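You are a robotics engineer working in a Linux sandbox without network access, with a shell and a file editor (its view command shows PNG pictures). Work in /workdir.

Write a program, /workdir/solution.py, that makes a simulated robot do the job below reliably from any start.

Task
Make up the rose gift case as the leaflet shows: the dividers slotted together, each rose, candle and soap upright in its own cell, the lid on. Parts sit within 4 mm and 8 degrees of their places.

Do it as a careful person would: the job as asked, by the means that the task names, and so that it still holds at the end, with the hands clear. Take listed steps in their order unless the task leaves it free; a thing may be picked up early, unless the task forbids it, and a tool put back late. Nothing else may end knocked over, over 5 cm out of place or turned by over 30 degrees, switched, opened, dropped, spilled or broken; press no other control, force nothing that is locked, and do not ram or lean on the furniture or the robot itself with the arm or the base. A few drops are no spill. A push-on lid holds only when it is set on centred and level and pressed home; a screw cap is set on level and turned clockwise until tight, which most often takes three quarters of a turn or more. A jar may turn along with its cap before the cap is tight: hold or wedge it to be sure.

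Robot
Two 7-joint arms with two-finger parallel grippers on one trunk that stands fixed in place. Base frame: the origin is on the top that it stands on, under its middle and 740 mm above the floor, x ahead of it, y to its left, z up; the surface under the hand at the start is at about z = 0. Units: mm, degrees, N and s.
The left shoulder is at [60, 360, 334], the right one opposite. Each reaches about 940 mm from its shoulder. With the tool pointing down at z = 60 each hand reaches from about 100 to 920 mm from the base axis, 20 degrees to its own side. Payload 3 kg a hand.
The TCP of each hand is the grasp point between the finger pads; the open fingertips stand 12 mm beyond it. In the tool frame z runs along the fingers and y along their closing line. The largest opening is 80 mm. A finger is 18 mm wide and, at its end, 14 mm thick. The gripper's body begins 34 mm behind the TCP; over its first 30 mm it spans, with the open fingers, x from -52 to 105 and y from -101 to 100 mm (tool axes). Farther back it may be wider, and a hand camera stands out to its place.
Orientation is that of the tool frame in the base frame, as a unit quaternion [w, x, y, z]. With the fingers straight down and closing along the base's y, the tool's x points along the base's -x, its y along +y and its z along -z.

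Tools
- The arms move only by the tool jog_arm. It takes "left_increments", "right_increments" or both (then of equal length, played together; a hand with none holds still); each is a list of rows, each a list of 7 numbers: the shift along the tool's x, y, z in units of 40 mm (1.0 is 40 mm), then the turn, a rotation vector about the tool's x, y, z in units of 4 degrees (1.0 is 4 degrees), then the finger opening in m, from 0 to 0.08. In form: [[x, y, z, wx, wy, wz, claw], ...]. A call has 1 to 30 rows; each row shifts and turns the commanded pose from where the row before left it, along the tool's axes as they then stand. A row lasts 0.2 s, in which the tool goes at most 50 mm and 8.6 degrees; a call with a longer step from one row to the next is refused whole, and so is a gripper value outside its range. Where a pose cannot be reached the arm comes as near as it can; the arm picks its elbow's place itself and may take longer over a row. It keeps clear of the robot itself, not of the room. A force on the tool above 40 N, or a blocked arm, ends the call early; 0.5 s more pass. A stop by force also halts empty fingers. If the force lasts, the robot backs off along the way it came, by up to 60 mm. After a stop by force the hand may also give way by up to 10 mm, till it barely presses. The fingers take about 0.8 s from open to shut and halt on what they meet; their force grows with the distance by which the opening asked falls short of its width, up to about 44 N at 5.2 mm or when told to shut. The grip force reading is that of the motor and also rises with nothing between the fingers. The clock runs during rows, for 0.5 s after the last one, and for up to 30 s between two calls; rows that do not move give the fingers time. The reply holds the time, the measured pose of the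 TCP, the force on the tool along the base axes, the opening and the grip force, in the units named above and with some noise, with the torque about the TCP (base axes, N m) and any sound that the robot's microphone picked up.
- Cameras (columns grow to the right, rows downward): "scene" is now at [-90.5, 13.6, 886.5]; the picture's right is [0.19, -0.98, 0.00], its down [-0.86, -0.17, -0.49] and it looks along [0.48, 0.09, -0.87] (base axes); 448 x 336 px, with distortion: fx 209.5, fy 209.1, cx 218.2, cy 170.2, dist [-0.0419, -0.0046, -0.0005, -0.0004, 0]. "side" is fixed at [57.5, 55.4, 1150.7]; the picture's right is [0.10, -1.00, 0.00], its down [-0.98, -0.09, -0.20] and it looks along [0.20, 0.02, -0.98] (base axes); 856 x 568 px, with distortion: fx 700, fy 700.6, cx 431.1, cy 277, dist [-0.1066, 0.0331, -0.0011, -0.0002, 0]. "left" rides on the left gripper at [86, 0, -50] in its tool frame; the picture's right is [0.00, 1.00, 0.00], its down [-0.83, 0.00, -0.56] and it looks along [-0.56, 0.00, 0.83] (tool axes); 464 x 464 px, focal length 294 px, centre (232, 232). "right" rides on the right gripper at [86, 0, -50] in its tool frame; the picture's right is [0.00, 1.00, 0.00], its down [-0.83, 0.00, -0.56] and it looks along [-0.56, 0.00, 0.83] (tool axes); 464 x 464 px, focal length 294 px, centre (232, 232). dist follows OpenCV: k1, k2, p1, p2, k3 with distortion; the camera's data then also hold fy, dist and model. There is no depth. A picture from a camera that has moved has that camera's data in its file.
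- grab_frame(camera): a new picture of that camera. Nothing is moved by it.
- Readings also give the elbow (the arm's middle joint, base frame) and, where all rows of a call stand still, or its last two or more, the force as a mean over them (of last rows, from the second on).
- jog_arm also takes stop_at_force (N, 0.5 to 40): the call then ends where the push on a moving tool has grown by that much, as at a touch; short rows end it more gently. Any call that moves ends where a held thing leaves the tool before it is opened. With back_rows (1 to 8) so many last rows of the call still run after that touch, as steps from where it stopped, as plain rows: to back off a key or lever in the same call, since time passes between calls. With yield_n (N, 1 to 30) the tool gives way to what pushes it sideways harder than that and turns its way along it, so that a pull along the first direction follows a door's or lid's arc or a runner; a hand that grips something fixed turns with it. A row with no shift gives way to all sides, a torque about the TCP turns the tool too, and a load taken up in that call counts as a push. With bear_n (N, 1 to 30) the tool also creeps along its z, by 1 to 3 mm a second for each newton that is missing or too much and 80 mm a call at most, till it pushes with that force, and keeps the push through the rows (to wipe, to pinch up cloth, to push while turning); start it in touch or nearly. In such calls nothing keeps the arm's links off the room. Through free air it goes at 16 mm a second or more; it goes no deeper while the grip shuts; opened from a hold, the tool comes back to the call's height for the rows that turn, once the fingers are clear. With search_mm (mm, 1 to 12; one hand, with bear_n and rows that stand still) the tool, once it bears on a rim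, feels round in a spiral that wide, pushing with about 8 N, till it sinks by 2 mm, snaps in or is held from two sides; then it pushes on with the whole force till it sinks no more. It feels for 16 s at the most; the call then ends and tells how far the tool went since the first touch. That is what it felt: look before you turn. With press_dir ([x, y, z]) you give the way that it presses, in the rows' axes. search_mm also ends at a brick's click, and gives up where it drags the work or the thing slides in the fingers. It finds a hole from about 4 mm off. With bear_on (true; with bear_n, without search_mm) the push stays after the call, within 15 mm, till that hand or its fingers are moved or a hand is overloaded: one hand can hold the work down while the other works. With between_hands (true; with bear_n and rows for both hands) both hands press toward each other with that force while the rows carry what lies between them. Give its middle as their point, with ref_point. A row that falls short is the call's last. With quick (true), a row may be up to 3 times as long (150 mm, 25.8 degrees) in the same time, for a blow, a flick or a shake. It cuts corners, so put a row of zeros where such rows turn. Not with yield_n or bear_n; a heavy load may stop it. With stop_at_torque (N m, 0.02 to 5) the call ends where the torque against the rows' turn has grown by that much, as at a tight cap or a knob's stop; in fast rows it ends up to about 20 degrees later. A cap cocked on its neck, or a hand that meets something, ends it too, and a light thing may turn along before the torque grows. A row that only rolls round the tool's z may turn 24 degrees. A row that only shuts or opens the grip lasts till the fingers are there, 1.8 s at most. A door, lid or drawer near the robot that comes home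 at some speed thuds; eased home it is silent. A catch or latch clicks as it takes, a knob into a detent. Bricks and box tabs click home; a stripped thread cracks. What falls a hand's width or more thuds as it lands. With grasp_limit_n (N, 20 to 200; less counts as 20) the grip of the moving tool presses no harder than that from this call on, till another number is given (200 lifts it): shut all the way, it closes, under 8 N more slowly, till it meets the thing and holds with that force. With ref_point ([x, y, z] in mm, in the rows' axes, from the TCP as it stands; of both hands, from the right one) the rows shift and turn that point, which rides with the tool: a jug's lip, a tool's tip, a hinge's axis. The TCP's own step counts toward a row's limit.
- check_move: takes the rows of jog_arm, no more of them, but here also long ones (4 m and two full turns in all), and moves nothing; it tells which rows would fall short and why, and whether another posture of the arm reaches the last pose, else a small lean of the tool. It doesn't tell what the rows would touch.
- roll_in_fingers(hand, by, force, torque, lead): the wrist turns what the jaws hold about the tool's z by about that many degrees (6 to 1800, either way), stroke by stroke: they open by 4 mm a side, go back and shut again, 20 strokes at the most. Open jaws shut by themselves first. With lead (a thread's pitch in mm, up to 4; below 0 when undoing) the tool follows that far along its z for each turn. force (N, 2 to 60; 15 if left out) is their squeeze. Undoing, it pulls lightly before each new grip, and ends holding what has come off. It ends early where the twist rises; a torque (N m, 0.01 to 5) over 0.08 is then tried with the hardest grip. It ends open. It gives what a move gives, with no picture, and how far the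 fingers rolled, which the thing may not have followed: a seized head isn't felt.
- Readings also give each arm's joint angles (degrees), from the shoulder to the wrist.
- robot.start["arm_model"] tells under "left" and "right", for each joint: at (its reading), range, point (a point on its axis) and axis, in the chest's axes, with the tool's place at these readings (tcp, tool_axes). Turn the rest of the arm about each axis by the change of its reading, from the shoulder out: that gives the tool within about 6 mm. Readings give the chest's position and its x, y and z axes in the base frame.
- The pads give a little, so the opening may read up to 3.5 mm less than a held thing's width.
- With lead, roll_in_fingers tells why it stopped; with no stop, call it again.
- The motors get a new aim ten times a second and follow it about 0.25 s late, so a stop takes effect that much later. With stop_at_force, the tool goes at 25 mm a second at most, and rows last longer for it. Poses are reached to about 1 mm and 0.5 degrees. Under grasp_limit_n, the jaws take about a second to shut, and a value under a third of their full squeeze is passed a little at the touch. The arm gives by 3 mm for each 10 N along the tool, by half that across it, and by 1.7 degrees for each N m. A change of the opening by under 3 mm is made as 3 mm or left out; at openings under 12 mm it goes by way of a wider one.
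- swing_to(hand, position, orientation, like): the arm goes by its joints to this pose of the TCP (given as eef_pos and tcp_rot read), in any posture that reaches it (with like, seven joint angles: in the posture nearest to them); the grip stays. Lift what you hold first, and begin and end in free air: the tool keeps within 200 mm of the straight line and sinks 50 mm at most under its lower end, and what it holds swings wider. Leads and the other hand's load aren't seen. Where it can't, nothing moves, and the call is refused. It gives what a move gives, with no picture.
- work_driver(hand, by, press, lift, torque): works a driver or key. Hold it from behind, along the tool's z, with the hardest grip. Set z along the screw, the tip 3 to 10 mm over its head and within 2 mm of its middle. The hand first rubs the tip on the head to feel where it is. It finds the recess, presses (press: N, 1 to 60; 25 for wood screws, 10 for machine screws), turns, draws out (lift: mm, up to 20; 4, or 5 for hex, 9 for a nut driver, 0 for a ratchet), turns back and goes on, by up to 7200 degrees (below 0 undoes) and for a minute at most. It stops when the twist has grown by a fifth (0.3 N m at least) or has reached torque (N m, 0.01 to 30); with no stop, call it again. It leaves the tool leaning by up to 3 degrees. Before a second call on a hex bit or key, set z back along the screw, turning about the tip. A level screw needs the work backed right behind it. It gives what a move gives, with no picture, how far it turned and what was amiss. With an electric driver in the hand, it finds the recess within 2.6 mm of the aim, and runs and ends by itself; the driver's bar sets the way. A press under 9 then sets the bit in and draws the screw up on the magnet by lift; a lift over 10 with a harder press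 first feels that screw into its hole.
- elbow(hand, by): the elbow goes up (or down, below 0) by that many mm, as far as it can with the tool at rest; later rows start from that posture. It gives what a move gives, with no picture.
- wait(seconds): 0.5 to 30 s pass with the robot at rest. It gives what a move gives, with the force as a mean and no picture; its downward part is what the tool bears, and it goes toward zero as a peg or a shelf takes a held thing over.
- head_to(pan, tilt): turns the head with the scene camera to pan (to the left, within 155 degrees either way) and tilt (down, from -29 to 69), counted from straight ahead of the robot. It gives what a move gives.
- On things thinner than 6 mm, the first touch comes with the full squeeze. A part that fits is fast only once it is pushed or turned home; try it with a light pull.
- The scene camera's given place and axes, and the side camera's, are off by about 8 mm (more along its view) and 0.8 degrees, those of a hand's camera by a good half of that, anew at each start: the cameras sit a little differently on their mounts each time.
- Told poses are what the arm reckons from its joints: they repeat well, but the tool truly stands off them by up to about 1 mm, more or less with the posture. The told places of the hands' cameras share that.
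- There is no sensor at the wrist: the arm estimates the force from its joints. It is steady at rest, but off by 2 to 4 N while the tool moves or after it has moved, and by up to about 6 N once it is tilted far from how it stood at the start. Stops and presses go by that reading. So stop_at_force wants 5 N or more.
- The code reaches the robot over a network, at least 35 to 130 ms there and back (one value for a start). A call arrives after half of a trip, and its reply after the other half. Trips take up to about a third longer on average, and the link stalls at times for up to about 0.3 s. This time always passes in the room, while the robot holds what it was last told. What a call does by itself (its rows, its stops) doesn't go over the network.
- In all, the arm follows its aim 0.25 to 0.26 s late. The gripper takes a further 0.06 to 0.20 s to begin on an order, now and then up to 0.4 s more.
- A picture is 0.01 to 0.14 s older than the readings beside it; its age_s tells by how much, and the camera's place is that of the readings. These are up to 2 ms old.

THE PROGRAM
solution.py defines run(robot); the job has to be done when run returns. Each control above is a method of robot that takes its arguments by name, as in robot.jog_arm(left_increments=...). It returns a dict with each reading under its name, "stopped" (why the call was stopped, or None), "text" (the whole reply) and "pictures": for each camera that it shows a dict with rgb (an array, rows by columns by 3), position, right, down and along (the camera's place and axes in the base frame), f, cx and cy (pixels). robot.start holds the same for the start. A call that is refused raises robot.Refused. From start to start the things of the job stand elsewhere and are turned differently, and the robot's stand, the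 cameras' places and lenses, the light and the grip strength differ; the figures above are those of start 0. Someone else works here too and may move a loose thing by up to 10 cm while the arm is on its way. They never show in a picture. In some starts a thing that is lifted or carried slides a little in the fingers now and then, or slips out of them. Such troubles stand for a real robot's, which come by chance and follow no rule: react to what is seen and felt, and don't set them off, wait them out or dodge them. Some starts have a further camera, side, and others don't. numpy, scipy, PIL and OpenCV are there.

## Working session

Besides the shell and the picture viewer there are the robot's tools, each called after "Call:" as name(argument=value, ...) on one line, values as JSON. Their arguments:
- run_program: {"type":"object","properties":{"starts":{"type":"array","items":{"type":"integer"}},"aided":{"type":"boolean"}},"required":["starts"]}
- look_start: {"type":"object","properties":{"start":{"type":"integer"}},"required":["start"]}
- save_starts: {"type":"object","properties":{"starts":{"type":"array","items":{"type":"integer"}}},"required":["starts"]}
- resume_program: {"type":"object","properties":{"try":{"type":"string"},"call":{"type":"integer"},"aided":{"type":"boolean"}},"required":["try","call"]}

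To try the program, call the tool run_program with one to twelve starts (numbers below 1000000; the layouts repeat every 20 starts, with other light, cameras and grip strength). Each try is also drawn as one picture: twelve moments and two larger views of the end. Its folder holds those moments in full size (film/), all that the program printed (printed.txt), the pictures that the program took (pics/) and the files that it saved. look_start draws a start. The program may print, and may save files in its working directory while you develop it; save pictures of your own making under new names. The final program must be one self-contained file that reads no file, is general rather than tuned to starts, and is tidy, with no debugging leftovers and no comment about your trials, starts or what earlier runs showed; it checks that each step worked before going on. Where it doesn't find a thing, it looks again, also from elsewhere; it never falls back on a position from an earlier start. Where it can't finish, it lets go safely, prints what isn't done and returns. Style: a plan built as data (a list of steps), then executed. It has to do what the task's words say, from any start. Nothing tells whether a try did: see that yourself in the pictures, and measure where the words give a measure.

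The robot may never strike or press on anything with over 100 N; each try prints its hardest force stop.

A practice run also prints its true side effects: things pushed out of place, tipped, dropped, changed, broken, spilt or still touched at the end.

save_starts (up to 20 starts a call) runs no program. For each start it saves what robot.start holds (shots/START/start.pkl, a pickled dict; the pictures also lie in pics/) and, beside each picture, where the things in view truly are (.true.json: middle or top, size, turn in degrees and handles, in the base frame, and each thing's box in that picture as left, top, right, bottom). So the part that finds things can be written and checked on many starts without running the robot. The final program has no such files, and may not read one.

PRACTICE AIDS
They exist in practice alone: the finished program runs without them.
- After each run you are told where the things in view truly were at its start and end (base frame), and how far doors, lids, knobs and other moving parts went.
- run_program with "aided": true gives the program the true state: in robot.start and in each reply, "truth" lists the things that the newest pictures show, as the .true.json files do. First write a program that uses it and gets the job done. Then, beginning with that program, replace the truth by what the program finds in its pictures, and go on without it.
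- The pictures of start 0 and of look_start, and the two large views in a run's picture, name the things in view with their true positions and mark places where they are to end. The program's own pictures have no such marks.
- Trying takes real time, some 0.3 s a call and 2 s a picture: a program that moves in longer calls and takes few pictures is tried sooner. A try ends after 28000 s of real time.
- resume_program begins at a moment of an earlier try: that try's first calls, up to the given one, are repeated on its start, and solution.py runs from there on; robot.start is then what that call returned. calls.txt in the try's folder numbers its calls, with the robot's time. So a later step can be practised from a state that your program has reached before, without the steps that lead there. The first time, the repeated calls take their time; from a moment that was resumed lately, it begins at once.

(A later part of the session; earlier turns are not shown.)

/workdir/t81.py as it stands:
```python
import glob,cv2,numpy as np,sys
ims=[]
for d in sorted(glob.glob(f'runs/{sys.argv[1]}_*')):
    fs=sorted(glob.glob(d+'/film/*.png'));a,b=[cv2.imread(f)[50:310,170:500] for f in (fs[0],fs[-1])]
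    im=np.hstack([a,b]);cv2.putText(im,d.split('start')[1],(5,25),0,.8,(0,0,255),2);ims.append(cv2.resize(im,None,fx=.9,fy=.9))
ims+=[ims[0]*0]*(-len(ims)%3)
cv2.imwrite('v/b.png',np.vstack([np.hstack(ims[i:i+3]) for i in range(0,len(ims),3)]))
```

```bash
cd /workdir && cat ends.py && head -2 v/e034.txt && cat > v/e039.txt <<'E'
100;346 92 98;374 96 98;351 62 8;319 88 -82;342 122 -172;354 31;338 151;300 23;408 39;283 143;392 159;401 99;292 85;348 93;346 92 98
101;378 69 -89;406 70 -90;379 38 1;351 69 -90;378 99 -179;379 8;378 130;432 130;324 7;322 130;433 9;432 69;323 68;378 68;379 70 91
102;382 -26 -170;387 -52 -170;352 -30 -80;377 2 -170;412 -20 -80;321 -37;442 -15;331 -88;432 38;452 -69;312 17;391 -81;371 27;381 -27;383 -25 -170
103;307 -59 -61;283 -72 -61;321 -86 29;331 -45 119;293 -32 29;278 -5;337 -112;386 -85;229 -32;326 20;288 -138;259 -87;356 -33;308 -60;308 -58 -61
104;352 -19 163;361 8 163;381 -28 -107;344 -45 -17;323 -10 -107;409 -38;293 -1;277 -52;426 16;310 51;393 -89;335 -72;367 33;351 -18;351 -18 163
105;356 -122 144;372 -100 -36;380 -140 54;339 -144 -36;331 -104 -126;307 -88;406 -158;338 -41;275 -131;371 -201;437 -113;388 -76;324 -166;355 -121;356 -122 144
106;313 50 -4;315 78 -5;283 53 -94;311 23 -5;344 47 -94;374 46;250 53;378 100;249 0;256 109;370 -9;317 104;310 -4;313 50;312 49 -4
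107;389 -7 6;392 -34 -174;359 -10 96;386 21 -174;420 -4 -84;328 -14;449 1;324 41;444 55;455 -54;334 -69;384 48;395 -61;389 -7;389 -6 -174
108;371 -69 1;371 -41 -179;341 -70 -89;372 -96 -179;401 -68 -89;310 -70;432 -69;309 -16;313 -125;430 -13;431 -123;370 -14;373 -125;372 -68;372 -69 1
109;312 38 82;340 34 -98;309 7 172;285 41 -98;317 68 172;305 -22;319 98;251 -14;267 105;375 90;358 -29;257 45;366 29;310 36;311 38 -98
110;317 53 90;344 53 -90;316 23 0;289 54 90;316 84 180;316 -8;317 115;370 -7;372 113;260 -6;261 113;262 53;373 53;316 53;316 53 -90
111;348 11 114;373 23 114;360 -17 -157;323 0 114;336 39 24;371 -45;322 66;321 -68;421 -22;273 45;373 89;297 -12;399 33;348 10;347 11 -66
E
python3 ends.py v/e039.txt; python3 t81.py 039; cmp solution.py runs/039_start100/solution.py && echo same
```

```text
# each line: start; case x y yaw; long, short, long, short (x y yaw); 9 rounds (x y); lid (x y yaw)
import sys,numpy as np
worst=[]
for l in open(sys.argv[1]):
    if not l.strip(): continue
    p=[np.array(s.split(),float) for s in l.split(';')];c=p[1];a=np.radians(c[2]);R=np.array([[np.cos(a),-np.sin(a)],[np.sin(a),np.cos(a)]])
    loc=lambda q:(q[:2]-c[:2])@R
    d=[np.hypot(*(np.abs(loc(q))-w)) for q,w in zip(p[2:6],[(0,27.5),(30.5,0)]*2)]
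    ang=[abs((q[2]-c[2]-o+90)%180-90) for q,o in zip(p[2:6]+[p[15]],(0,90,0,90,0))]
    cells=[tuple(np.round(loc(q)/[61,55]).astype(int)) for q in p[6:15]]
    r=[np.hypot(*(loc(q)-np.multiply(k,[61,55]))) for q,k in zip(p[6:15],cells)]
    kinds=[tuple(np.abs(k)) for k in cells]
    ok=kinds==[(1,0)]*2+[(1,1)]*4+[(0,1)]*2+[(0,0)] and len(set(cells))==9
    print(int(p[0][0]),'cells ok' if ok else 'CELLS WRONG','div',np.round(d,1),'rounds',np.round(r,1),'lid %.1f'%np.hypot(*loc(p[15])),'turn',max(ang));worst.append(max(d+r))
print(max(worst))
80;346 92 98;374 96 97;350 62 8;319 89 -83;343 122 -172;354 32;338 153;300 25;408 39;283 144;392 160;292 85;400 98;348 91;346 92 98
81;378 69 -89;406 69 -90;378 38 0;351 69 -90;378 99 -179;379 9;378 129;433 130;324 8;323 130;434 9;433 69;324 67;377 69;378 69 -89
100 cells ok div [0.8 0.8 0.3 0.3] rounds [0.8 1.5 0.9 1.  1.8 1.1 0.8 0.8 2.2] lid 0.0 turn 0.0
101 cells ok div [0.7 0.7 0.7 0.7] rounds [0.1 1.1 1.  0.1 1.  1.1 1.4 0.  1. ] lid 1.4 turn 1.0
102 cells ok div [1.1 1.3 0.9 0.7] rounds [1.  0.4 2.8 0.9 0.7 0.7 1.  1.9 1.4] lid 1.4 turn 0.0
103 cells ok div [0.3 0.9 0.7 0.9] rounds [0.9 0.6 1.5 0.4 1.1 1.1 1.3 1.1 1.4] lid 1.4 turn 0.0
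104 cells ok div [1.2 0.2 0.3 0.2] rounds [1.8 0.7 1.9 0.5 0.5 1.3 1.  1.2 1.4] lid 1.4 turn 0.0
105 cells ok div [0.3 0.7 0.9 0.3] rounds [1.9 0.7 1.2 0.8 2.4 0.8 1.5 0.6 1.4] lid 0.0 turn 0.0
106 cells ok div [0.6 1.  0.4 1. ] rounds [0.3 2.5 0.7 0.9 0.1 0.1 0.9 1.2 0. ] lid 1.4 turn 1.0
107 cells ok div [0.4 0.4 0.7 0.7] rounds [0.7 1.8 1.5 0.9 1.4 0.9 0.8 0.7 0. ] lid 1.0 turn 0.0
108 cells ok div [0.7 0.7 0.7 0.7] rounds [0.1 1.1 0.9 2.  1.  2.  0.  1.4 1.4] lid 1.0 turn 0.0
109 cells ok div [0.8 1.5 0.9 0.8] rounds [1.5 1.5 2.1 1.4 0.8 1.1 0.8 1.4 2.8] lid 1.0 turn 0.0
110 cells ok div [0.5 1.1 1.1 1.1] rounds [1.  1.  2.2 1.  2.8 1.4 0.  1.  1. ] lid 1.0 turn 0.0
111 cells ok div [0.8 0.4 0.2 0.4] rounds [1.8 1.4 1.8 2.1 0.6 0.4 1.  0.8 1. ] lid 1.0 turn 1.0
2.8284271247461903
same
```

View /workdir/v/b.png

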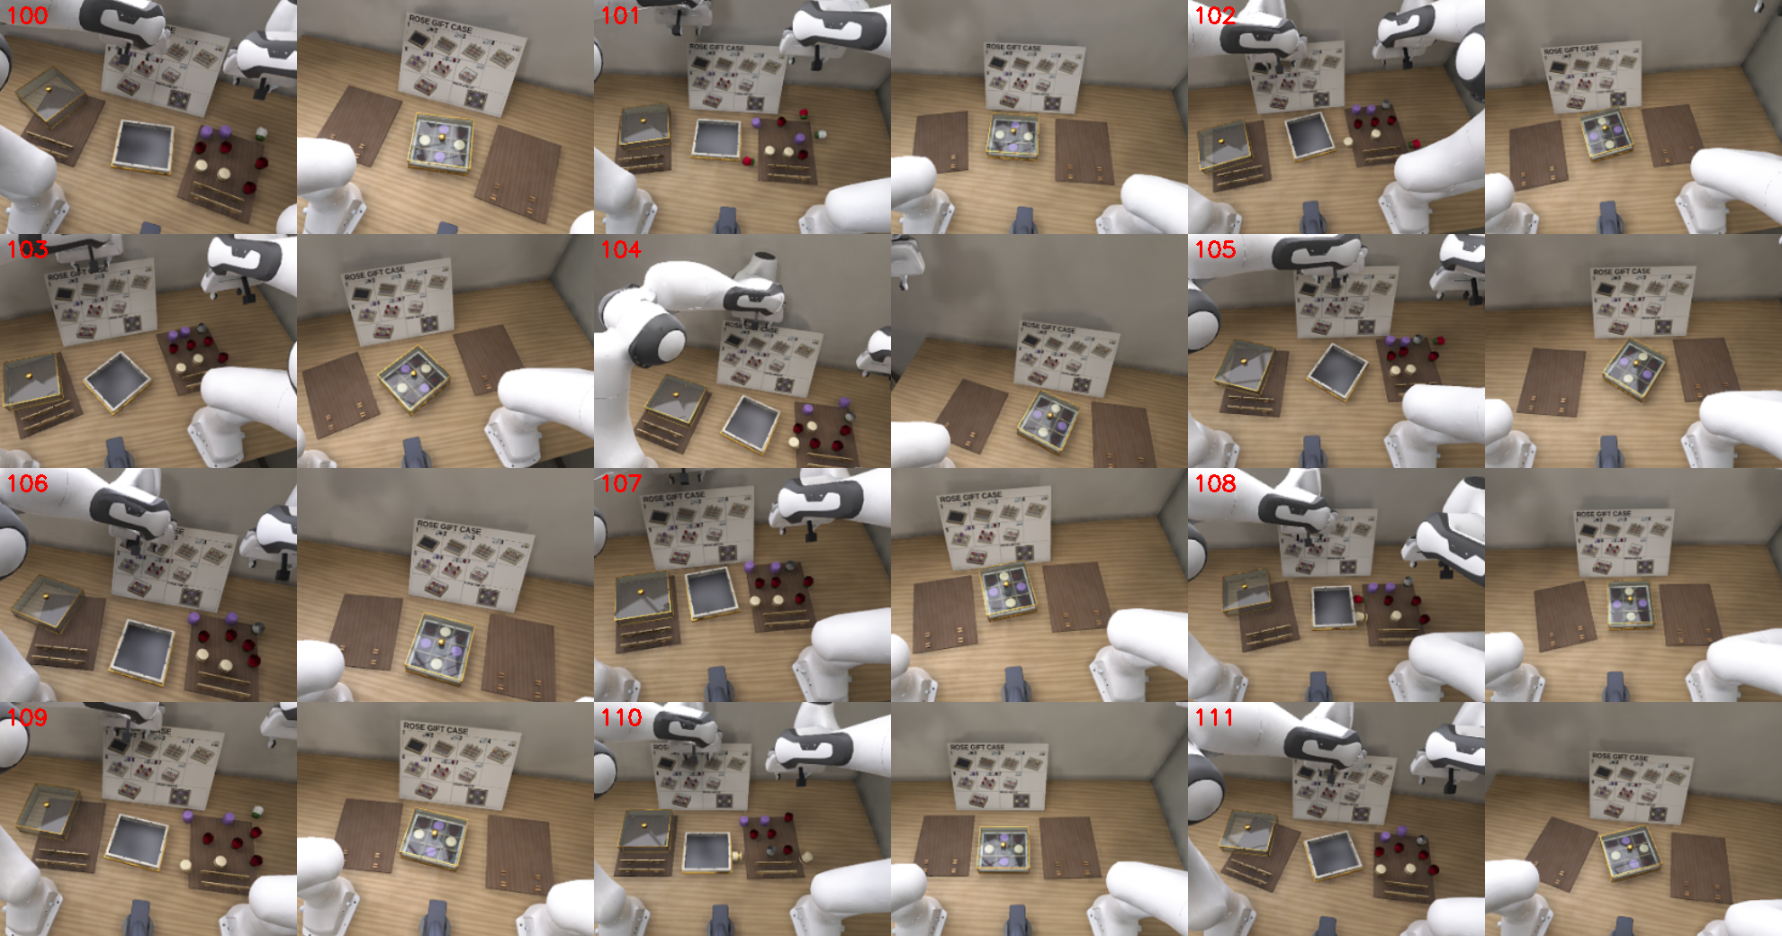

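View /workdir/runs/039_start101/film.png

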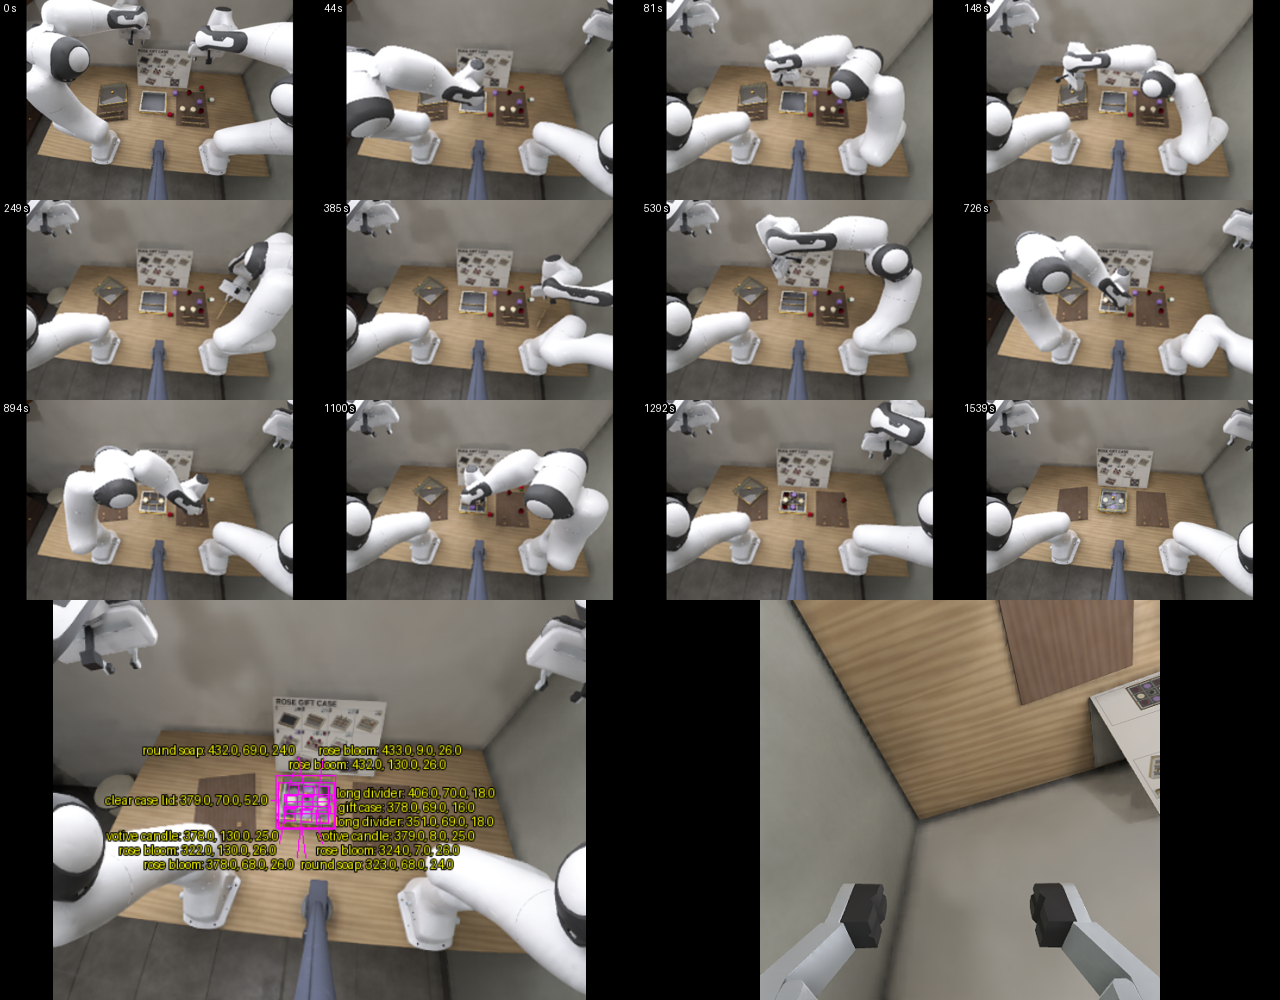

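View /workdir/runs/039_start106/film.png

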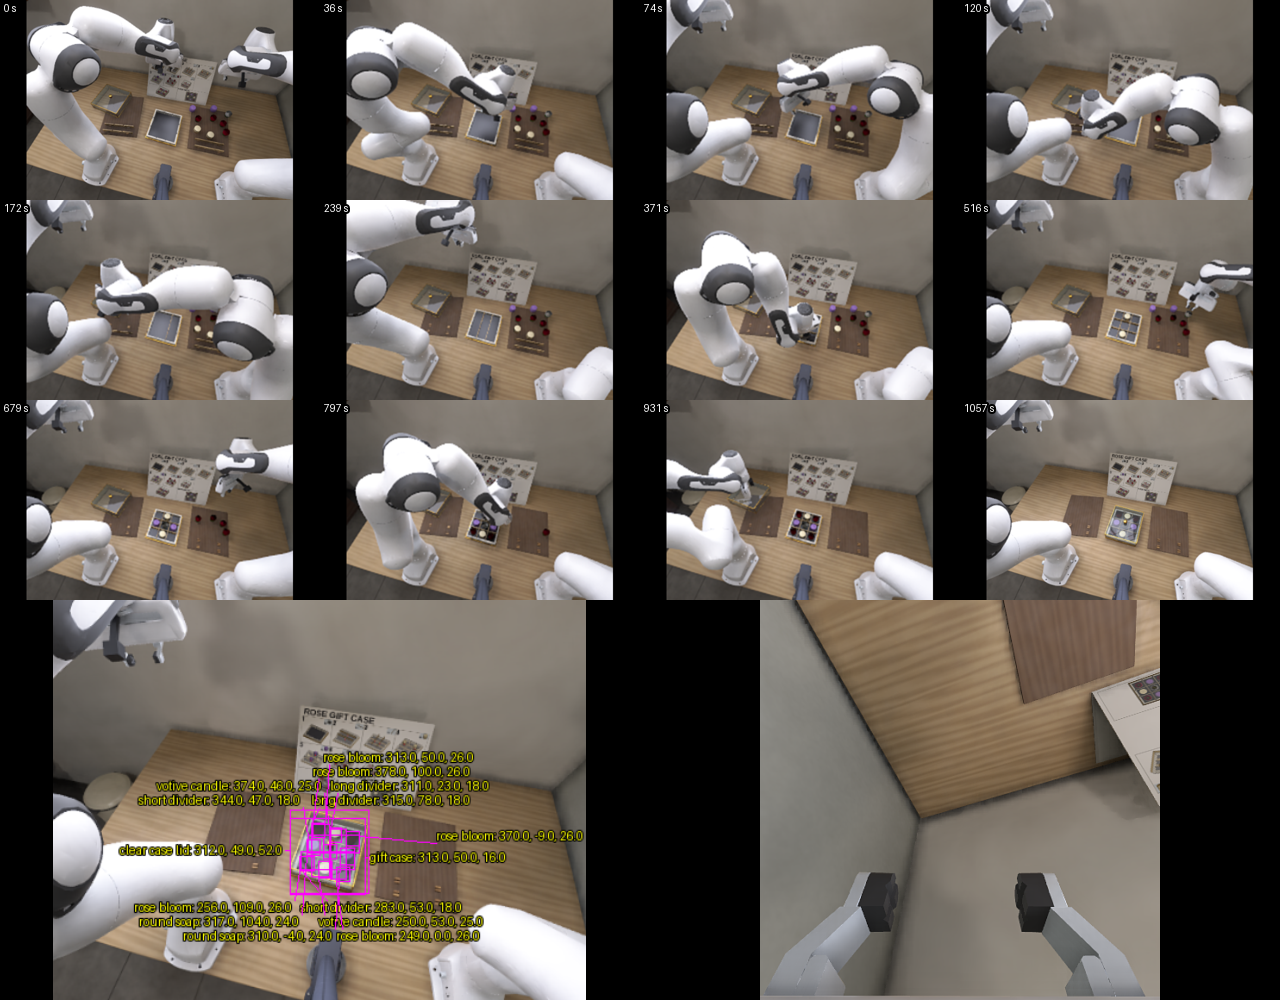

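Call:
run_program(starts=[112,113,114,115,116,117,118,119])

```text
start 112: the program ran to its end; ended at 1060 s after 785 calls; force stops 0; side effects: none; picture: runs/040_start112/film.png
truly, at the start (base frame, mm): gift case middle [356.0, -48.0, 16.0], turned -2.0 degrees; long divider middle [206.0, 247.0, 21.0], turned -77.0 degrees; short divider middle [230.0, -330.0, 21.0], turned -90.0 degrees; long divider middle [245.0, 256.0, 21.0], turned -77.0 degrees; short divider middle [270.0, -330.0, 21.0], turned -90.0 degrees; votive candle middle [330.0, -252.0, 28.0], turned -90.0 degrees; votive candle middle [330.0, -330.0, 28.0], turned -90.0 degrees; rose bloom middle [337.0, -394.0, 29.0], turned 93.0 degrees; rose bloom middle [403.0, -252.0, 29.0], turned -90.0 degrees; rose bloom middle [403.0, -330.0, 29.0], turned -90.0 degrees; rose bloom middle [403.0, -408.0, 29.0], turned -90.0 degrees; round soap middle [491.0, -212.0, 27.0], turned -160.0 degrees; round soap middle [499.0, -358.0, 27.0], turned -65.0 degrees; rose bloom middle [482.0, -432.0, 29.0], turned 93.0 degrees; clear case lid middle [373.0, 360.0, 48.0], turned 102.0 degrees; gift case leaflet middle [638.0, -34.0, 133.0], turned -89.0 degrees
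truly, at the end (base frame, mm): gift case middle [356.0, -48.0, 16.0], turned -2.0 degrees; long divider middle [357.0, -21.0, 18.0], turned 178.0 degrees; short divider middle [325.0, -47.0, 18.0], turned -92.0 degrees; long divider middle [355.0, -76.0, 18.0], turned 178.0 degrees; short divider middle [386.0, -49.0, 18.0], turned -92.0 degrees; votive candle middle [416.0, -50.0, 25.0], turned -74.0 degrees; votive candle middle [294.0, -45.0, 25.0], turned -155.0 degrees; rose bloom middle [292.0, -100.0, 26.0], turned 28.0 degrees; rose bloom middle [419.0, 5.0, 26.0], turned -74.0 degrees; rose bloom middle [415.0, -105.0, 26.0], turned -73.0 degrees; rose bloom middle [297.0, 8.0, 26.0], turned 140.0 degrees; round soap middle [359.0, 7.0, 24.0], turned 6.0 degrees; round soap middle [355.0, -103.0, 24.0], turned 5.0 degrees; rose bloom middle [356.0, -48.0, 26.0], turned 148.0 degrees; clear case lid middle [355.0, -47.0, 52.0], turned -2.0 degrees
red rose at (-1, 1): the red rose is off its place
The gift case is made up.

start 113: the program ran to its end; ended at 1265 s after 1012 calls; force stops 0; side effects: none; picture: runs/040_start113/film.png
truly, at the start (base frame, mm): gift case middle [234.0, 5.0, 16.0], turned 104.0 degrees; long divider middle [165.0, 296.0, 21.0], turned -89.0 degrees; short divider middle [174.0, -301.0, 21.0], turned -86.0 degrees; long divider middle [205.0, 297.0, 21.0], turned -89.0 degrees; short divider middle [214.0, -299.0, 21.0], turned -86.0 degrees; votive candle middle [269.0, -217.0, 28.0], turned -86.0 degrees; votive candle middle [260.0, -297.0, 28.0], turned -60.0 degrees; rose bloom middle [280.0, -372.0, 29.0], turned -86.0 degrees; rose bloom middle [329.0, -134.0, 18.0], turned -174.0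 degrees; rose bloom middle [339.0, -271.0, 29.0], turned 52.0 degrees; rose bloom middle [355.0, -440.0, 18.0], turned 1.0 degrees; round soap middle [414.0, -206.0, 27.0], turned -86.0 degrees; round soap middle [464.0, -283.0, 24.0], turned -91.0 degrees; rose bloom middle [346.0, -348.0, 29.0], turned -128.0 degrees; clear case lid middle [375.0, 386.0, 47.0], turned 53.0 degrees; gift case leaflet middle [589.0, 10.0, 133.0], turned -91.0 degrees
truly, at the end (base frame, mm): gift case middle [234.0, 5.0, 16.0], turned 104.0 degrees; long divider middle [207.0, -2.0, 18.0], turned 104.0 degrees; short divider middle [241.0, -25.0, 18.0], turned -166.0 degrees; long divider middle [260.0, 11.0, 18.0], turned 104.0 degrees; short divider middle [226.0, 35.0, 18.0], turned -166.0 degrees; votive candle middle [218.0, 64.0, 25.0], turned -129.0 degrees; votive candle middle [248.0, -55.0, 25.0], turned -43.0 degrees; rose bloom middle [272.0, 78.0, 26.0], turned -149.0 degrees; rose bloom middle [195.0, -67.0, 26.0], turned -59.0 degrees; rose bloom middle [165.0, 52.0, 26.0], turned -6.0 degrees; rose bloom middle [302.0, -42.0, 26.0], turned -29.0 degrees; round soap middle [181.0, -8.0, 24.0], turned 150.0 degrees; round soap middle [286.0, 17.0, 24.0], turned -42.0 degrees; rose bloom middle [234.0, 4.0, 26.0], turned -170.0 degrees; clear case lid middle [234.0, 5.0, 52.0], turned -75.0 degrees
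long divider at (0, 0.5): the long divider does not sit well in the fingers
red rose at (-1, -1): the red rose is off its place
The gift case is made up.

start 114: the program ran to its end; ended at 1220 s after 908 calls; force stops 0; side effects: none; picture: runs/040_start114/film.png
truly, at the start (base frame, mm): gift case middle [388.0, 103.0, 16.0], turned -15.0 degrees; long divider middle [227.0, 374.0, 21.0], turned -82.0 degrees; short divider middle [218.0, -258.0, 21.0], turned -74.0 degrees; long divider middle [267.0, 380.0, 21.0], turned -82.0 degrees; short divider middle [256.0, -247.0, 21.0], turned -74.0 degrees; votive candle middle [292.0, -155.0, 28.0], turned -74.0 degrees; votive candle middle [343.0, -257.0, 28.0], turned -13.0 degrees; rose bloom middle [334.0, -386.0, 18.0], turned 158.0 degrees; rose bloom middle [345.0, -106.0, 29.0], turned -97.0 degrees; rose bloom middle [409.0, -242.0, 29.0], turned 95.0 degrees; rose bloom middle [408.0, -320.0, 29.0], turned -3.0 degrees; round soap middle [432.0, -114.0, 27.0], turned -74.0 degrees; round soap middle [454.0, -189.0, 27.0], turned -74.0 degrees; rose bloom middle [502.0, -243.0, 29.0], turned -84.0 degrees; clear case lid middle [488.0, 456.0, 46.0], turned -81.0 degrees; gift case leaflet middle [635.0, 55.0, 133.0], turned -90.0 degrees
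truly, at the end (base frame, mm): gift case middle [388.0, 103.0, 16.0], turned -15.0 degrees; long divider middle [396.0, 130.0, 18.0], turned 165.0 degrees; short divider middle [418.0, 96.0, 18.0], turned -105.0 degrees; long divider middle [382.0, 77.0, 18.0], turned -15.0 degrees; short divider middle [359.0, 110.0, 18.0], turned -105.0 degrees; votive candle middle [330.0, 117.0, 25.0], turned -167.0 degrees; votive candle middle [448.0, 87.0, 25.0], turned 49.0 degrees; rose bloom middle [460.0, 141.0, 26.0], turned 159.0 degrees; rose bloom middle [344.0, 173.0, 26.0], turned -160.0 degrees; rose bloom middle [433.0, 34.0, 26.0], turned 98.0 degrees; rose bloom middle [315.0, 65.0, 26.0], turned 0.0 degrees; round soap middle [403.0, 156.0, 24.0], turned -92.0 degrees; round soap middle [374.0, 50.0, 24.0], turned -50.0 degrees; rose bloom middle [389.0, 103.0, 26.0], turned -4.0 degrees; clear case lid middle [388.0, 102.0, 52.0], turned 165.0 degrees
white rose at (0, 0): the white rose is off its place
The gift case is made up.

start 115: the program ran to its end; ended at 1271 s after 955 calls; force stops 0; side effects: none; picture: runs/040_start115/film.png
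truly, at the start (base frame, mm): gift case middle [321.0, 4.0, 16.0], turned 5.0 degrees; long divider middle [199.0, 275.0, 21.0], turned -90.0 degrees; short divider middle [216.0, -359.0, 21.0], turned -91.0 degrees; long divider middle [239.0, 275.0, 21.0], turned -90.0 degrees; short divider middle [256.0, -360.0, 21.0], turned -91.0 degrees; votive candle middle [325.0, -246.0, 28.0], turned -121.0 degrees; votive candle middle [316.0, -361.0, 28.0], turned -91.0 degrees; rose bloom middle [325.0, -437.0, 29.0], turned 82.0 degrees; rose bloom middle [387.0, -254.0, 29.0], turned 14.0 degrees; rose bloom middle [389.0, -363.0, 29.0], turned -91.0 degrees; rose bloom middle [387.0, -441.0, 29.0], turned -91.0 degrees; round soap middle [470.0, -248.0, 27.0], turned -71.0 degrees; round soap middle [462.0, -364.0, 27.0], turned -91.0 degrees; rose bloom middle [460.0, -442.0, 29.0], turned -91.0 degrees; clear case lid middle [403.0, 359.0, 47.0], turned 151.0 degrees; gift case leaflet middle [622.0, -74.0, 133.0], turned -91.0 degrees
truly, at the end (base frame, mm): gift case middle [313.0, -13.0, 16.0], turned 5.0 degrees; long divider middle [316.0, -40.0, 18.0], turned 5.0 degrees; short divider middle [283.0, -15.0, 18.0], turned 95.0 degrees; long divider middle [311.0, 15.0, 18.0], turned 5.0 degrees; short divider middle [344.0, -10.0, 18.0], turned -85.0 degrees; votive candle middle [375.0, -7.0, 25.0], turned -97.0 degrees; votive candle middle [252.0, -18.0, 25.0], turned -149.0 degrees; rose bloom middle [258.0, -73.0, 26.0], turned 31.0 degrees; rose bloom middle [379.0, -61.0, 26.0], turned 67.0 degrees; rose bloom middle [370.0, 47.0, 26.0], turned -53.0 degrees; rose bloom middle [248.0, 37.0, 26.0], turned 1.0 degrees; round soap middle [317.0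, -67.0, 24.0], turned -39.0 degrees; round soap middle [309.0, 44.0, 24.0], turned 1.0 degrees; rose bloom middle [313.0, -12.0, 26.0], turned -44.0 degrees; clear case lid middle [314.0, -13.0, 52.0], turned 5.0 degrees
short divider at (-0.5, 0): the short divider does not go in
short divider at (-0.5, 0): the right arm fell short by 7 mm and 1 degrees
short divider at (-0.5, 0): the right arm fell short by 6 mm and 0 degrees
red rose at (-1, -1): the red rose is off its place
The gift case is made up.

start 116: the program ran to its end; ended at 1040 s after 784 calls; force stops 0; side effects: none; picture: runs/040_start116/film.png
truly, at the start (base frame, mm): gift case middle [350.0, 55.0, 16.0], turned -90.0 degrees; long divider middle [200.0, 296.0, 21.0], turned -84.0 degrees; short divider middle [228.0, -248.0, 21.0], turned -86.0 degrees; long divider middle [240.0, 300.0, 21.0], turned -84.0 degrees; short divider middle [268.0, -245.0, 21.0], turned -86.0 degrees; votive candle middle [327.0, -150.0, 28.0], turned 104.0 degrees; votive candle middle [328.0, -240.0, 28.0], turned -86.0 degrees; rose bloom middle [334.0, -318.0, 29.0], turned -86.0 degrees; rose bloom middle [387.0, -119.0, 29.0], turned -131.0 degrees; rose bloom middle [433.0, -195.0, 29.0], turned -153.0 degrees; rose bloom middle [439.0, -289.0, 29.0], turned -51.0 degrees; round soap middle [475.0, -97.0, 24.0], turned 146.0 degrees; round soap middle [496.0, -229.0, 27.0], turned 4.0 degrees; rose bloom middle [514.0, -378.0, 18.0], turned -132.0 degrees; clear case lid middle [366.0, 296.0, 48.0], turned 7.0 degrees; gift case leaflet middle [635.0, 55.0, 133.0], turned -90.0 degrees
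truly, at the end (base frame, mm): gift case middle [350.0, 55.0, 16.0], turned -90.0 degrees; long divider middle [323.0, 55.0, 18.0], turned -90.0 degrees; short divider middle [351.0, 25.0, 18.0], turned 0.0 degrees; long divider middle [378.0, 55.0, 18.0], turned -90.0 degrees; short divider middle [350.0, 86.0, 18.0], turned 0.0 degrees; votive candle middle [350.0, 115.0, 25.0], turned 62.0 degrees; votive candle middle [351.0, -5.0, 25.0], turned -74.0 degrees; rose bloom middle [405.0, -6.0, 26.0], turned -58.0 degrees; rose bloom middle [295.0, -6.0, 26.0], turned -129.0 degrees; rose bloom middle [295.0, 116.0, 26.0], turned -78.0 degrees; rose bloom middle [405.0, 117.0, 26.0], turned -29.0 degrees; round soap middle [405.0, 54.0, 24.0], turned 147.0 degrees; round soap middle [294.0, 55.0, 24.0], turned 38.0 degrees; rose bloom middle [349.0, 55.0, 26.0], turned -130.0 degrees; clear case lid middle [350.0, 54.0, 52.0], turned 90.0 degrees
The gift case is made up.

start 117: the program ran to its end; ended at 1256 s after 974 calls; force stops 0; side effects: none; picture: runs/040_start117/film.png
truly, at the start (base frame, mm): gift case middle [376.0, 53.0, 16.0], turned -83.0 degrees; long divider middle [214.0, 305.0, 21.0], turned -74.0 degrees; short divider middle [230.0, -230.0, 21.0], turned -90.0 degrees; long divider middle [252.0, 316.0, 21.0], turned -74.0 degrees; short divider middle [270.0, -230.0, 21.0], turned -90.0 degrees; votive candle middle [419.0, -94.0, 24.0], turned 6.0 degrees; votive candle middle [330.0, -230.0, 28.0], turned -90.0 degrees; rose bloom middle [341.0, -332.0, 29.0], turned -37.0 degrees; rose bloom middle [403.0, -152.0, 29.0], turned -90.0 degrees; rose bloom middle [403.0, -230.0, 29.0], turned -90.0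 degrees; rose bloom middle [488.0, -294.0, 29.0], turned -179.0 degrees; round soap middle [492.0, -141.0, 27.0], turned 120.0 degrees; round soap middle [497.0, -221.0, 27.0], turned -118.0 degrees; rose bloom middle [470.0, -383.0, 18.0], turned -1.0 degrees; clear case lid middle [387.0, 354.0, 48.0], turned -74.0 degrees; gift case leaflet middle [633.0, 45.0, 133.0], turned -90.0 degrees
truly, at the end (base frame, mm): gift case middle [376.0, 53.0, 16.0], turned -83.0 degrees; long divider middle [403.0, 57.0, 18.0], turned -83.0 degrees; short divider middle [379.0, 22.0, 18.0], turned -173.0 degrees; long divider middle [348.0, 50.0, 18.0], turned -83.0 degrees; short divider middle [372.0, 83.0, 18.0], turned 7.0 degrees; votive candle middle [384.0, -7.0, 25.0], turned -79.0 degrees; votive candle middle [369.0, 113.0, 25.0], turned -70.0 degrees; rose bloom middle [439.0, -1.0, 26.0], turned 42.0 degrees; rose bloom middle [422.0, 120.0, 26.0], turned -65.0 degrees; rose bloom middle [330.0, -14.0, 26.0], turned -70.0 degrees; rose bloom middle [314.0, 106.0, 26.0], turned -139.0 degrees; round soap middle [430.0, 61.0, 24.0], turned 145.0 degrees; round soap middle [321.0, 47.0, 24.0], turned -94.0 degrees; rose bloom middle [375.0, 54.0, 26.0], turned -36.0 degrees; clear case lid middle [377.0, 54.0, 52.0], turned -83.0 degrees
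candle at (-1, 0): the candle is not where it was
candle at (-1, 0): the candle is off its place
candle at (-1, 0): the candle is not where it was
candle at (-1, 0): the candle is not where it was
red rose at (-1, -1): the red rose is not where it was
The gift case is made up.

start 118: the program ran to its end; ended at 1052 s after 820 calls; force stops 0; side effects: none; picture: runs/040_start118/film.png
truly, at the start (base frame, mm): gift case middle [259.0, 66.0, 16.0], turned -158.0 degrees; long divider middle [219.0, 448.0, 21.0], turned -104.0 degrees; short divider middle [208.0, -219.0, 21.0], turned -95.0 degrees; long divider middle [258.0, 438.0, 21.0], turned -104.0 degrees; short divider middle [248.0, -222.0, 21.0], turned -95.0 degrees; votive candle middle [326.0, -132.0, 28.0], turned 3.0 degrees; votive candle middle [310.0, -209.0, 28.0], turned -5.0 degrees; rose bloom middle [289.0, -298.0, 29.0], turned -20.0 degrees; rose bloom middle [400.0, -74.0, 18.0], turned -9.0 degrees; rose bloom middle [381.0, -233.0, 29.0], turned -95.0 degrees; rose bloom middle [361.0, -387.0, 18.0], turned 171.0 degrees; round soap middle [471.0, -129.0, 27.0], turned 99.0 degrees; round soap middle [468.0, -243.0, 27.0], turned -76.0 degrees; rose bloom middle [447.0, -316.0, 29.0], turned -95.0 degrees; clear case lid middle [393.0, 404.0, 48.0], turned -104.0 degrees; gift case leaflet middle [622.0, 34.0, 133.0], turned -90.0 degrees
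truly, at the end (base frame, mm): gift case middle [259.0, 66.0, 16.0], turned -158.0 degrees; long divider middle [270.0, 40.0, 18.0], turned -158.0 degrees; short divider middle [231.0, 53.0, 18.0], turned 113.0 degrees; long divider middle [248.0, 90.0, 18.0], turned -157.0 degrees; short divider middle [287.0, 77.0, 18.0], turned 113.0 degrees; votive candle middle [204.0, 42.0, 25.0], turned 44.0 degrees; votive candle middle [315.0, 88.0, 25.0], turned -46.0 degrees; rose bloom middle [337.0, 37.0, 26.0], turned -15.0 degrees; rose bloom middle [183.0, 95.0, 26.0], turned -11.0 degrees; rose bloom middle [293.0, 138.0, 26.0], turned -120.0 degrees; rose bloom middle [223.0, -10.0, 26.0], turned 39.0 degrees; round soap middle [239.0, 117.0, 24.0], turned 147.0 degrees; round soap middle [280.0, 15.0, 24.0], turned -40.0 degrees; rose bloom middle [258.0, 66.0, 26.0], turned -30.0 degrees; clear case lid middle [259.0, 65.0, 52.0], turned -158.0 degrees
The gift case is made up.

start 119: the program ran to its end; ended at 1086 s after 826 calls; force stops 0; side effects: none; picture: runs/040_start119/film.png
truly, at the start (base frame, mm): gift case middle [332.0, 98.0, 16.0], turned 71.0 degrees; long divider middle [225.0, 416.0, 21.0], turned -94.0 degrees; short divider middle [230.0, -230.0, 21.0], turned -90.0 degrees; long divider middle [265.0, 413.0, 21.0], turned -94.0 degrees; short divider middle [270.0, -230.0, 21.0], turned -90.0 degrees; votive candle middle [342.0, -142.0, 28.0], turned 99.0 degrees; votive candle middle [345.0, -231.0, 28.0], turned 8.0 degrees; rose bloom middle [314.0, -318.0, 29.0], turned -146.0 degrees; rose bloom middle [403.0, -152.0, 29.0], turned -90.0 degrees; rose bloom middle [403.0, -230.0, 29.0], turned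 -90.0 degrees; rose bloom middle [403.0, -308.0, 29.0], turned -90.0 degrees; round soap middle [494.0, -141.0, 27.0], turned -36.0 degrees; round soap middle [485.0, -240.0, 27.0], turned 17.0 degrees; rose bloom middle [549.0, -338.0, 18.0], turned -41.0 degrees; clear case lid middle [433.0, 461.0, 47.0], turned -83.0 degrees; gift case leaflet middle [635.0, 55.0, 133.0], turned -90.0 degrees
truly, at the end (base frame, mm): gift case middle [332.0, 98.0, 16.0], turned 71.0 degrees; long divider middle [357.0, 89.0, 18.0], turned -109.0 degrees; short divider middle [321.0, 69.0, 18.0], turned 161.0 degrees; long divider middle [306.0, 107.0, 18.0], turned -109.0 degrees; short divider middle [342.0, 127.0, 18.0], turned 161.0 degrees; votive candle middle [352.0, 155.0, 25.0], turned 98.0 degrees; votive candle middle [312.0, 40.0, 25.0], turned 76.0 degrees; rose bloom middle [364.0, 22.0, 26.0], turned -138.0 degrees; rose bloom middle [299.0, 173.0, 26.0], turned -91.0 degrees; rose bloom middle [405.0, 138.0, 26.0], turned -97.0 degrees; rose bloom middle [259.0, 58.0, 26.0], turned 179.0 degrees; round soap middle [281.0, 116.0, 24.0], turned -23.0 degrees; round soap middle [385.0, 79.0, 24.0], turned 16.0 degrees; rose bloom middle [331.0, 98.0, 26.0], turned -59.0 degrees; clear case lid middle [331.0, 99.0, 52.0], turned -109.0 degrees
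The gift case is made up.
```

```bash
cd /workdir && cat > v/e040.txt <<'E'
112;356 -48 -2;357 -21 178;325 -47 -92;355 -76 178;386 -49 -92;416 -50;294 -45;292 -100;419 5;415 -105;297 8;359 7;355 -103;356 -48;355 -47 -2
113;234 5 104;207 -2 104;241 -25 -166;260 11 104;226 35 -166;218 64;248 -55;272 78;195 -67;165 52;302 -42;181 -8;286 17;234 4;234 5 -75
114;388 103 -15;396 130 165;418 96 -105;382 77 -15;359 110 -105;330 117;448 87;460 141;344 173;433 34;315 65;403 156;374 50;389 103;388 102 165
115;313 -13 5;316 -40 5;283 -15 95;311 15 5;344 -10 -85;375 -7;252 -18;258 -73;379 -61;370 47;248 37;317 -67;309 44;313 -12;314 -13 5
116;350 55 -90;323 55 -90;351 25 0;378 55 -90;350 86 0;350 115;351 -5;405 -6;295 -6;295 116;405 117;405 54;294 55;349 55;350 54 90
117;376 53 -83;403 57 -83;379 22 -173;348 50 -83;372 83 7;384 -7;369 113;439 -1;422 120;330 -14;314 106;430 61;321 47;375 54;377 54 -83
118;259 66 -158;270 40 -158;231 53 113;248 90 -157;287 77 113;204 42;315 88;337 37;183 95;293 138;223 -10;239 117;280 15;258 66;259 65 -158
119;332 98 71;357 89 -109;321 69 161;306 107 -109;342 127 161;352 155;312 40;364 22;299 173;405 138;259 58;281 116;385 79;331 98;331 99 -109
E
python3 ends.py v/e040.txt; python3 t81.py 040; cmp solution.py runs/040_start112/solution.py && echo same; ls runs/040_start115/pics | wc -l; cat pj.py | head -30
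```

```text
112 cells ok div [0.5 0.5 0.5 0.5] rounds [1.  1.4 1.4 0.2 0.1 1.1 1.1 0.9 0. ] lid 1.4 turn 0.0
113 cells ok div [0.5 0.6 0.9 0.7] rounds [1.3 1.1 0.8 0.6 1.4 1.1 0.5 1.9 1. ] lid 0.0 turn 1.0
114 cells ok div [1.  1.  1.3 1. ] rounds [2.  1.1 1.3 1.3 0.3 0.7 0.8 0.3 1. ] lid 1.0 turn 0.0
115 cells ok div [0.7 0.8 0.7 0.7] rounds [1.4 0.4 1.  1.5 1.  0.8 1.1 2.3 1. ] lid 1.0 turn 0.0
116 cells ok div [0.5 1.1 0.5 0.5] rounds [1.  1.4 0.  0.  0.  1.  1.  1.  1. ] lid 1.0 turn 0.0
117 cells ok div [0.7 1.  0.8 0.4] rounds [0.8 0.7 1.  1.2 1.2 0.8 1.4 0.8 1.4] lid 1.4 turn 0.0
118 cells ok div [0.9 1.6 1.7 0.5] rounds [1.9 1.  1.2 1.4 2.7 2.2 0.6 0.4 1. ] lid 1.0 turn 1.0
119 cells ok div [1.  1.1 0.  0.2] rounds [0.7 0.4 0.4 1.  1.2 1.2 1.  1.5 1. ] lid 1.4 turn 0.0
2.688788927779439
same
264
exec(open('dev.py').read())
import json
MOUNT=pose(CAMERA,np.array([[0,1,0],[-np.cos(np.radians(34)),0,-np.sin(np.radians(34))],[-np.sin(np.radians(34)),0,np.cos(np.radians(34))]]).T)
def pj(run,n,arm=None,width=80):
    f=[g for g in glob.glob(f'runs/{run}/pics/{n:03d}_*.png') if 'left' in g or 'right' in g][0]
    p=json.load(open(f[:-3]+'json'));p['rgb']=cv2.imread(f)[...,::-1].copy()
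    told=pose(p['position'],np.array([p[a] for a in('right','down','along')]).T)
    a=arm or FA();a.tool=told@inverse(MOUNT);a.width=width
    v=View(p,a);v.raw=p['rgb'];v.n=n;return v
def nums(run): return sorted({int(f.split('/')[-1].split('_')[0]) for f in glob.glob(f'runs/{run}/pics/*.png')}-{0})
```

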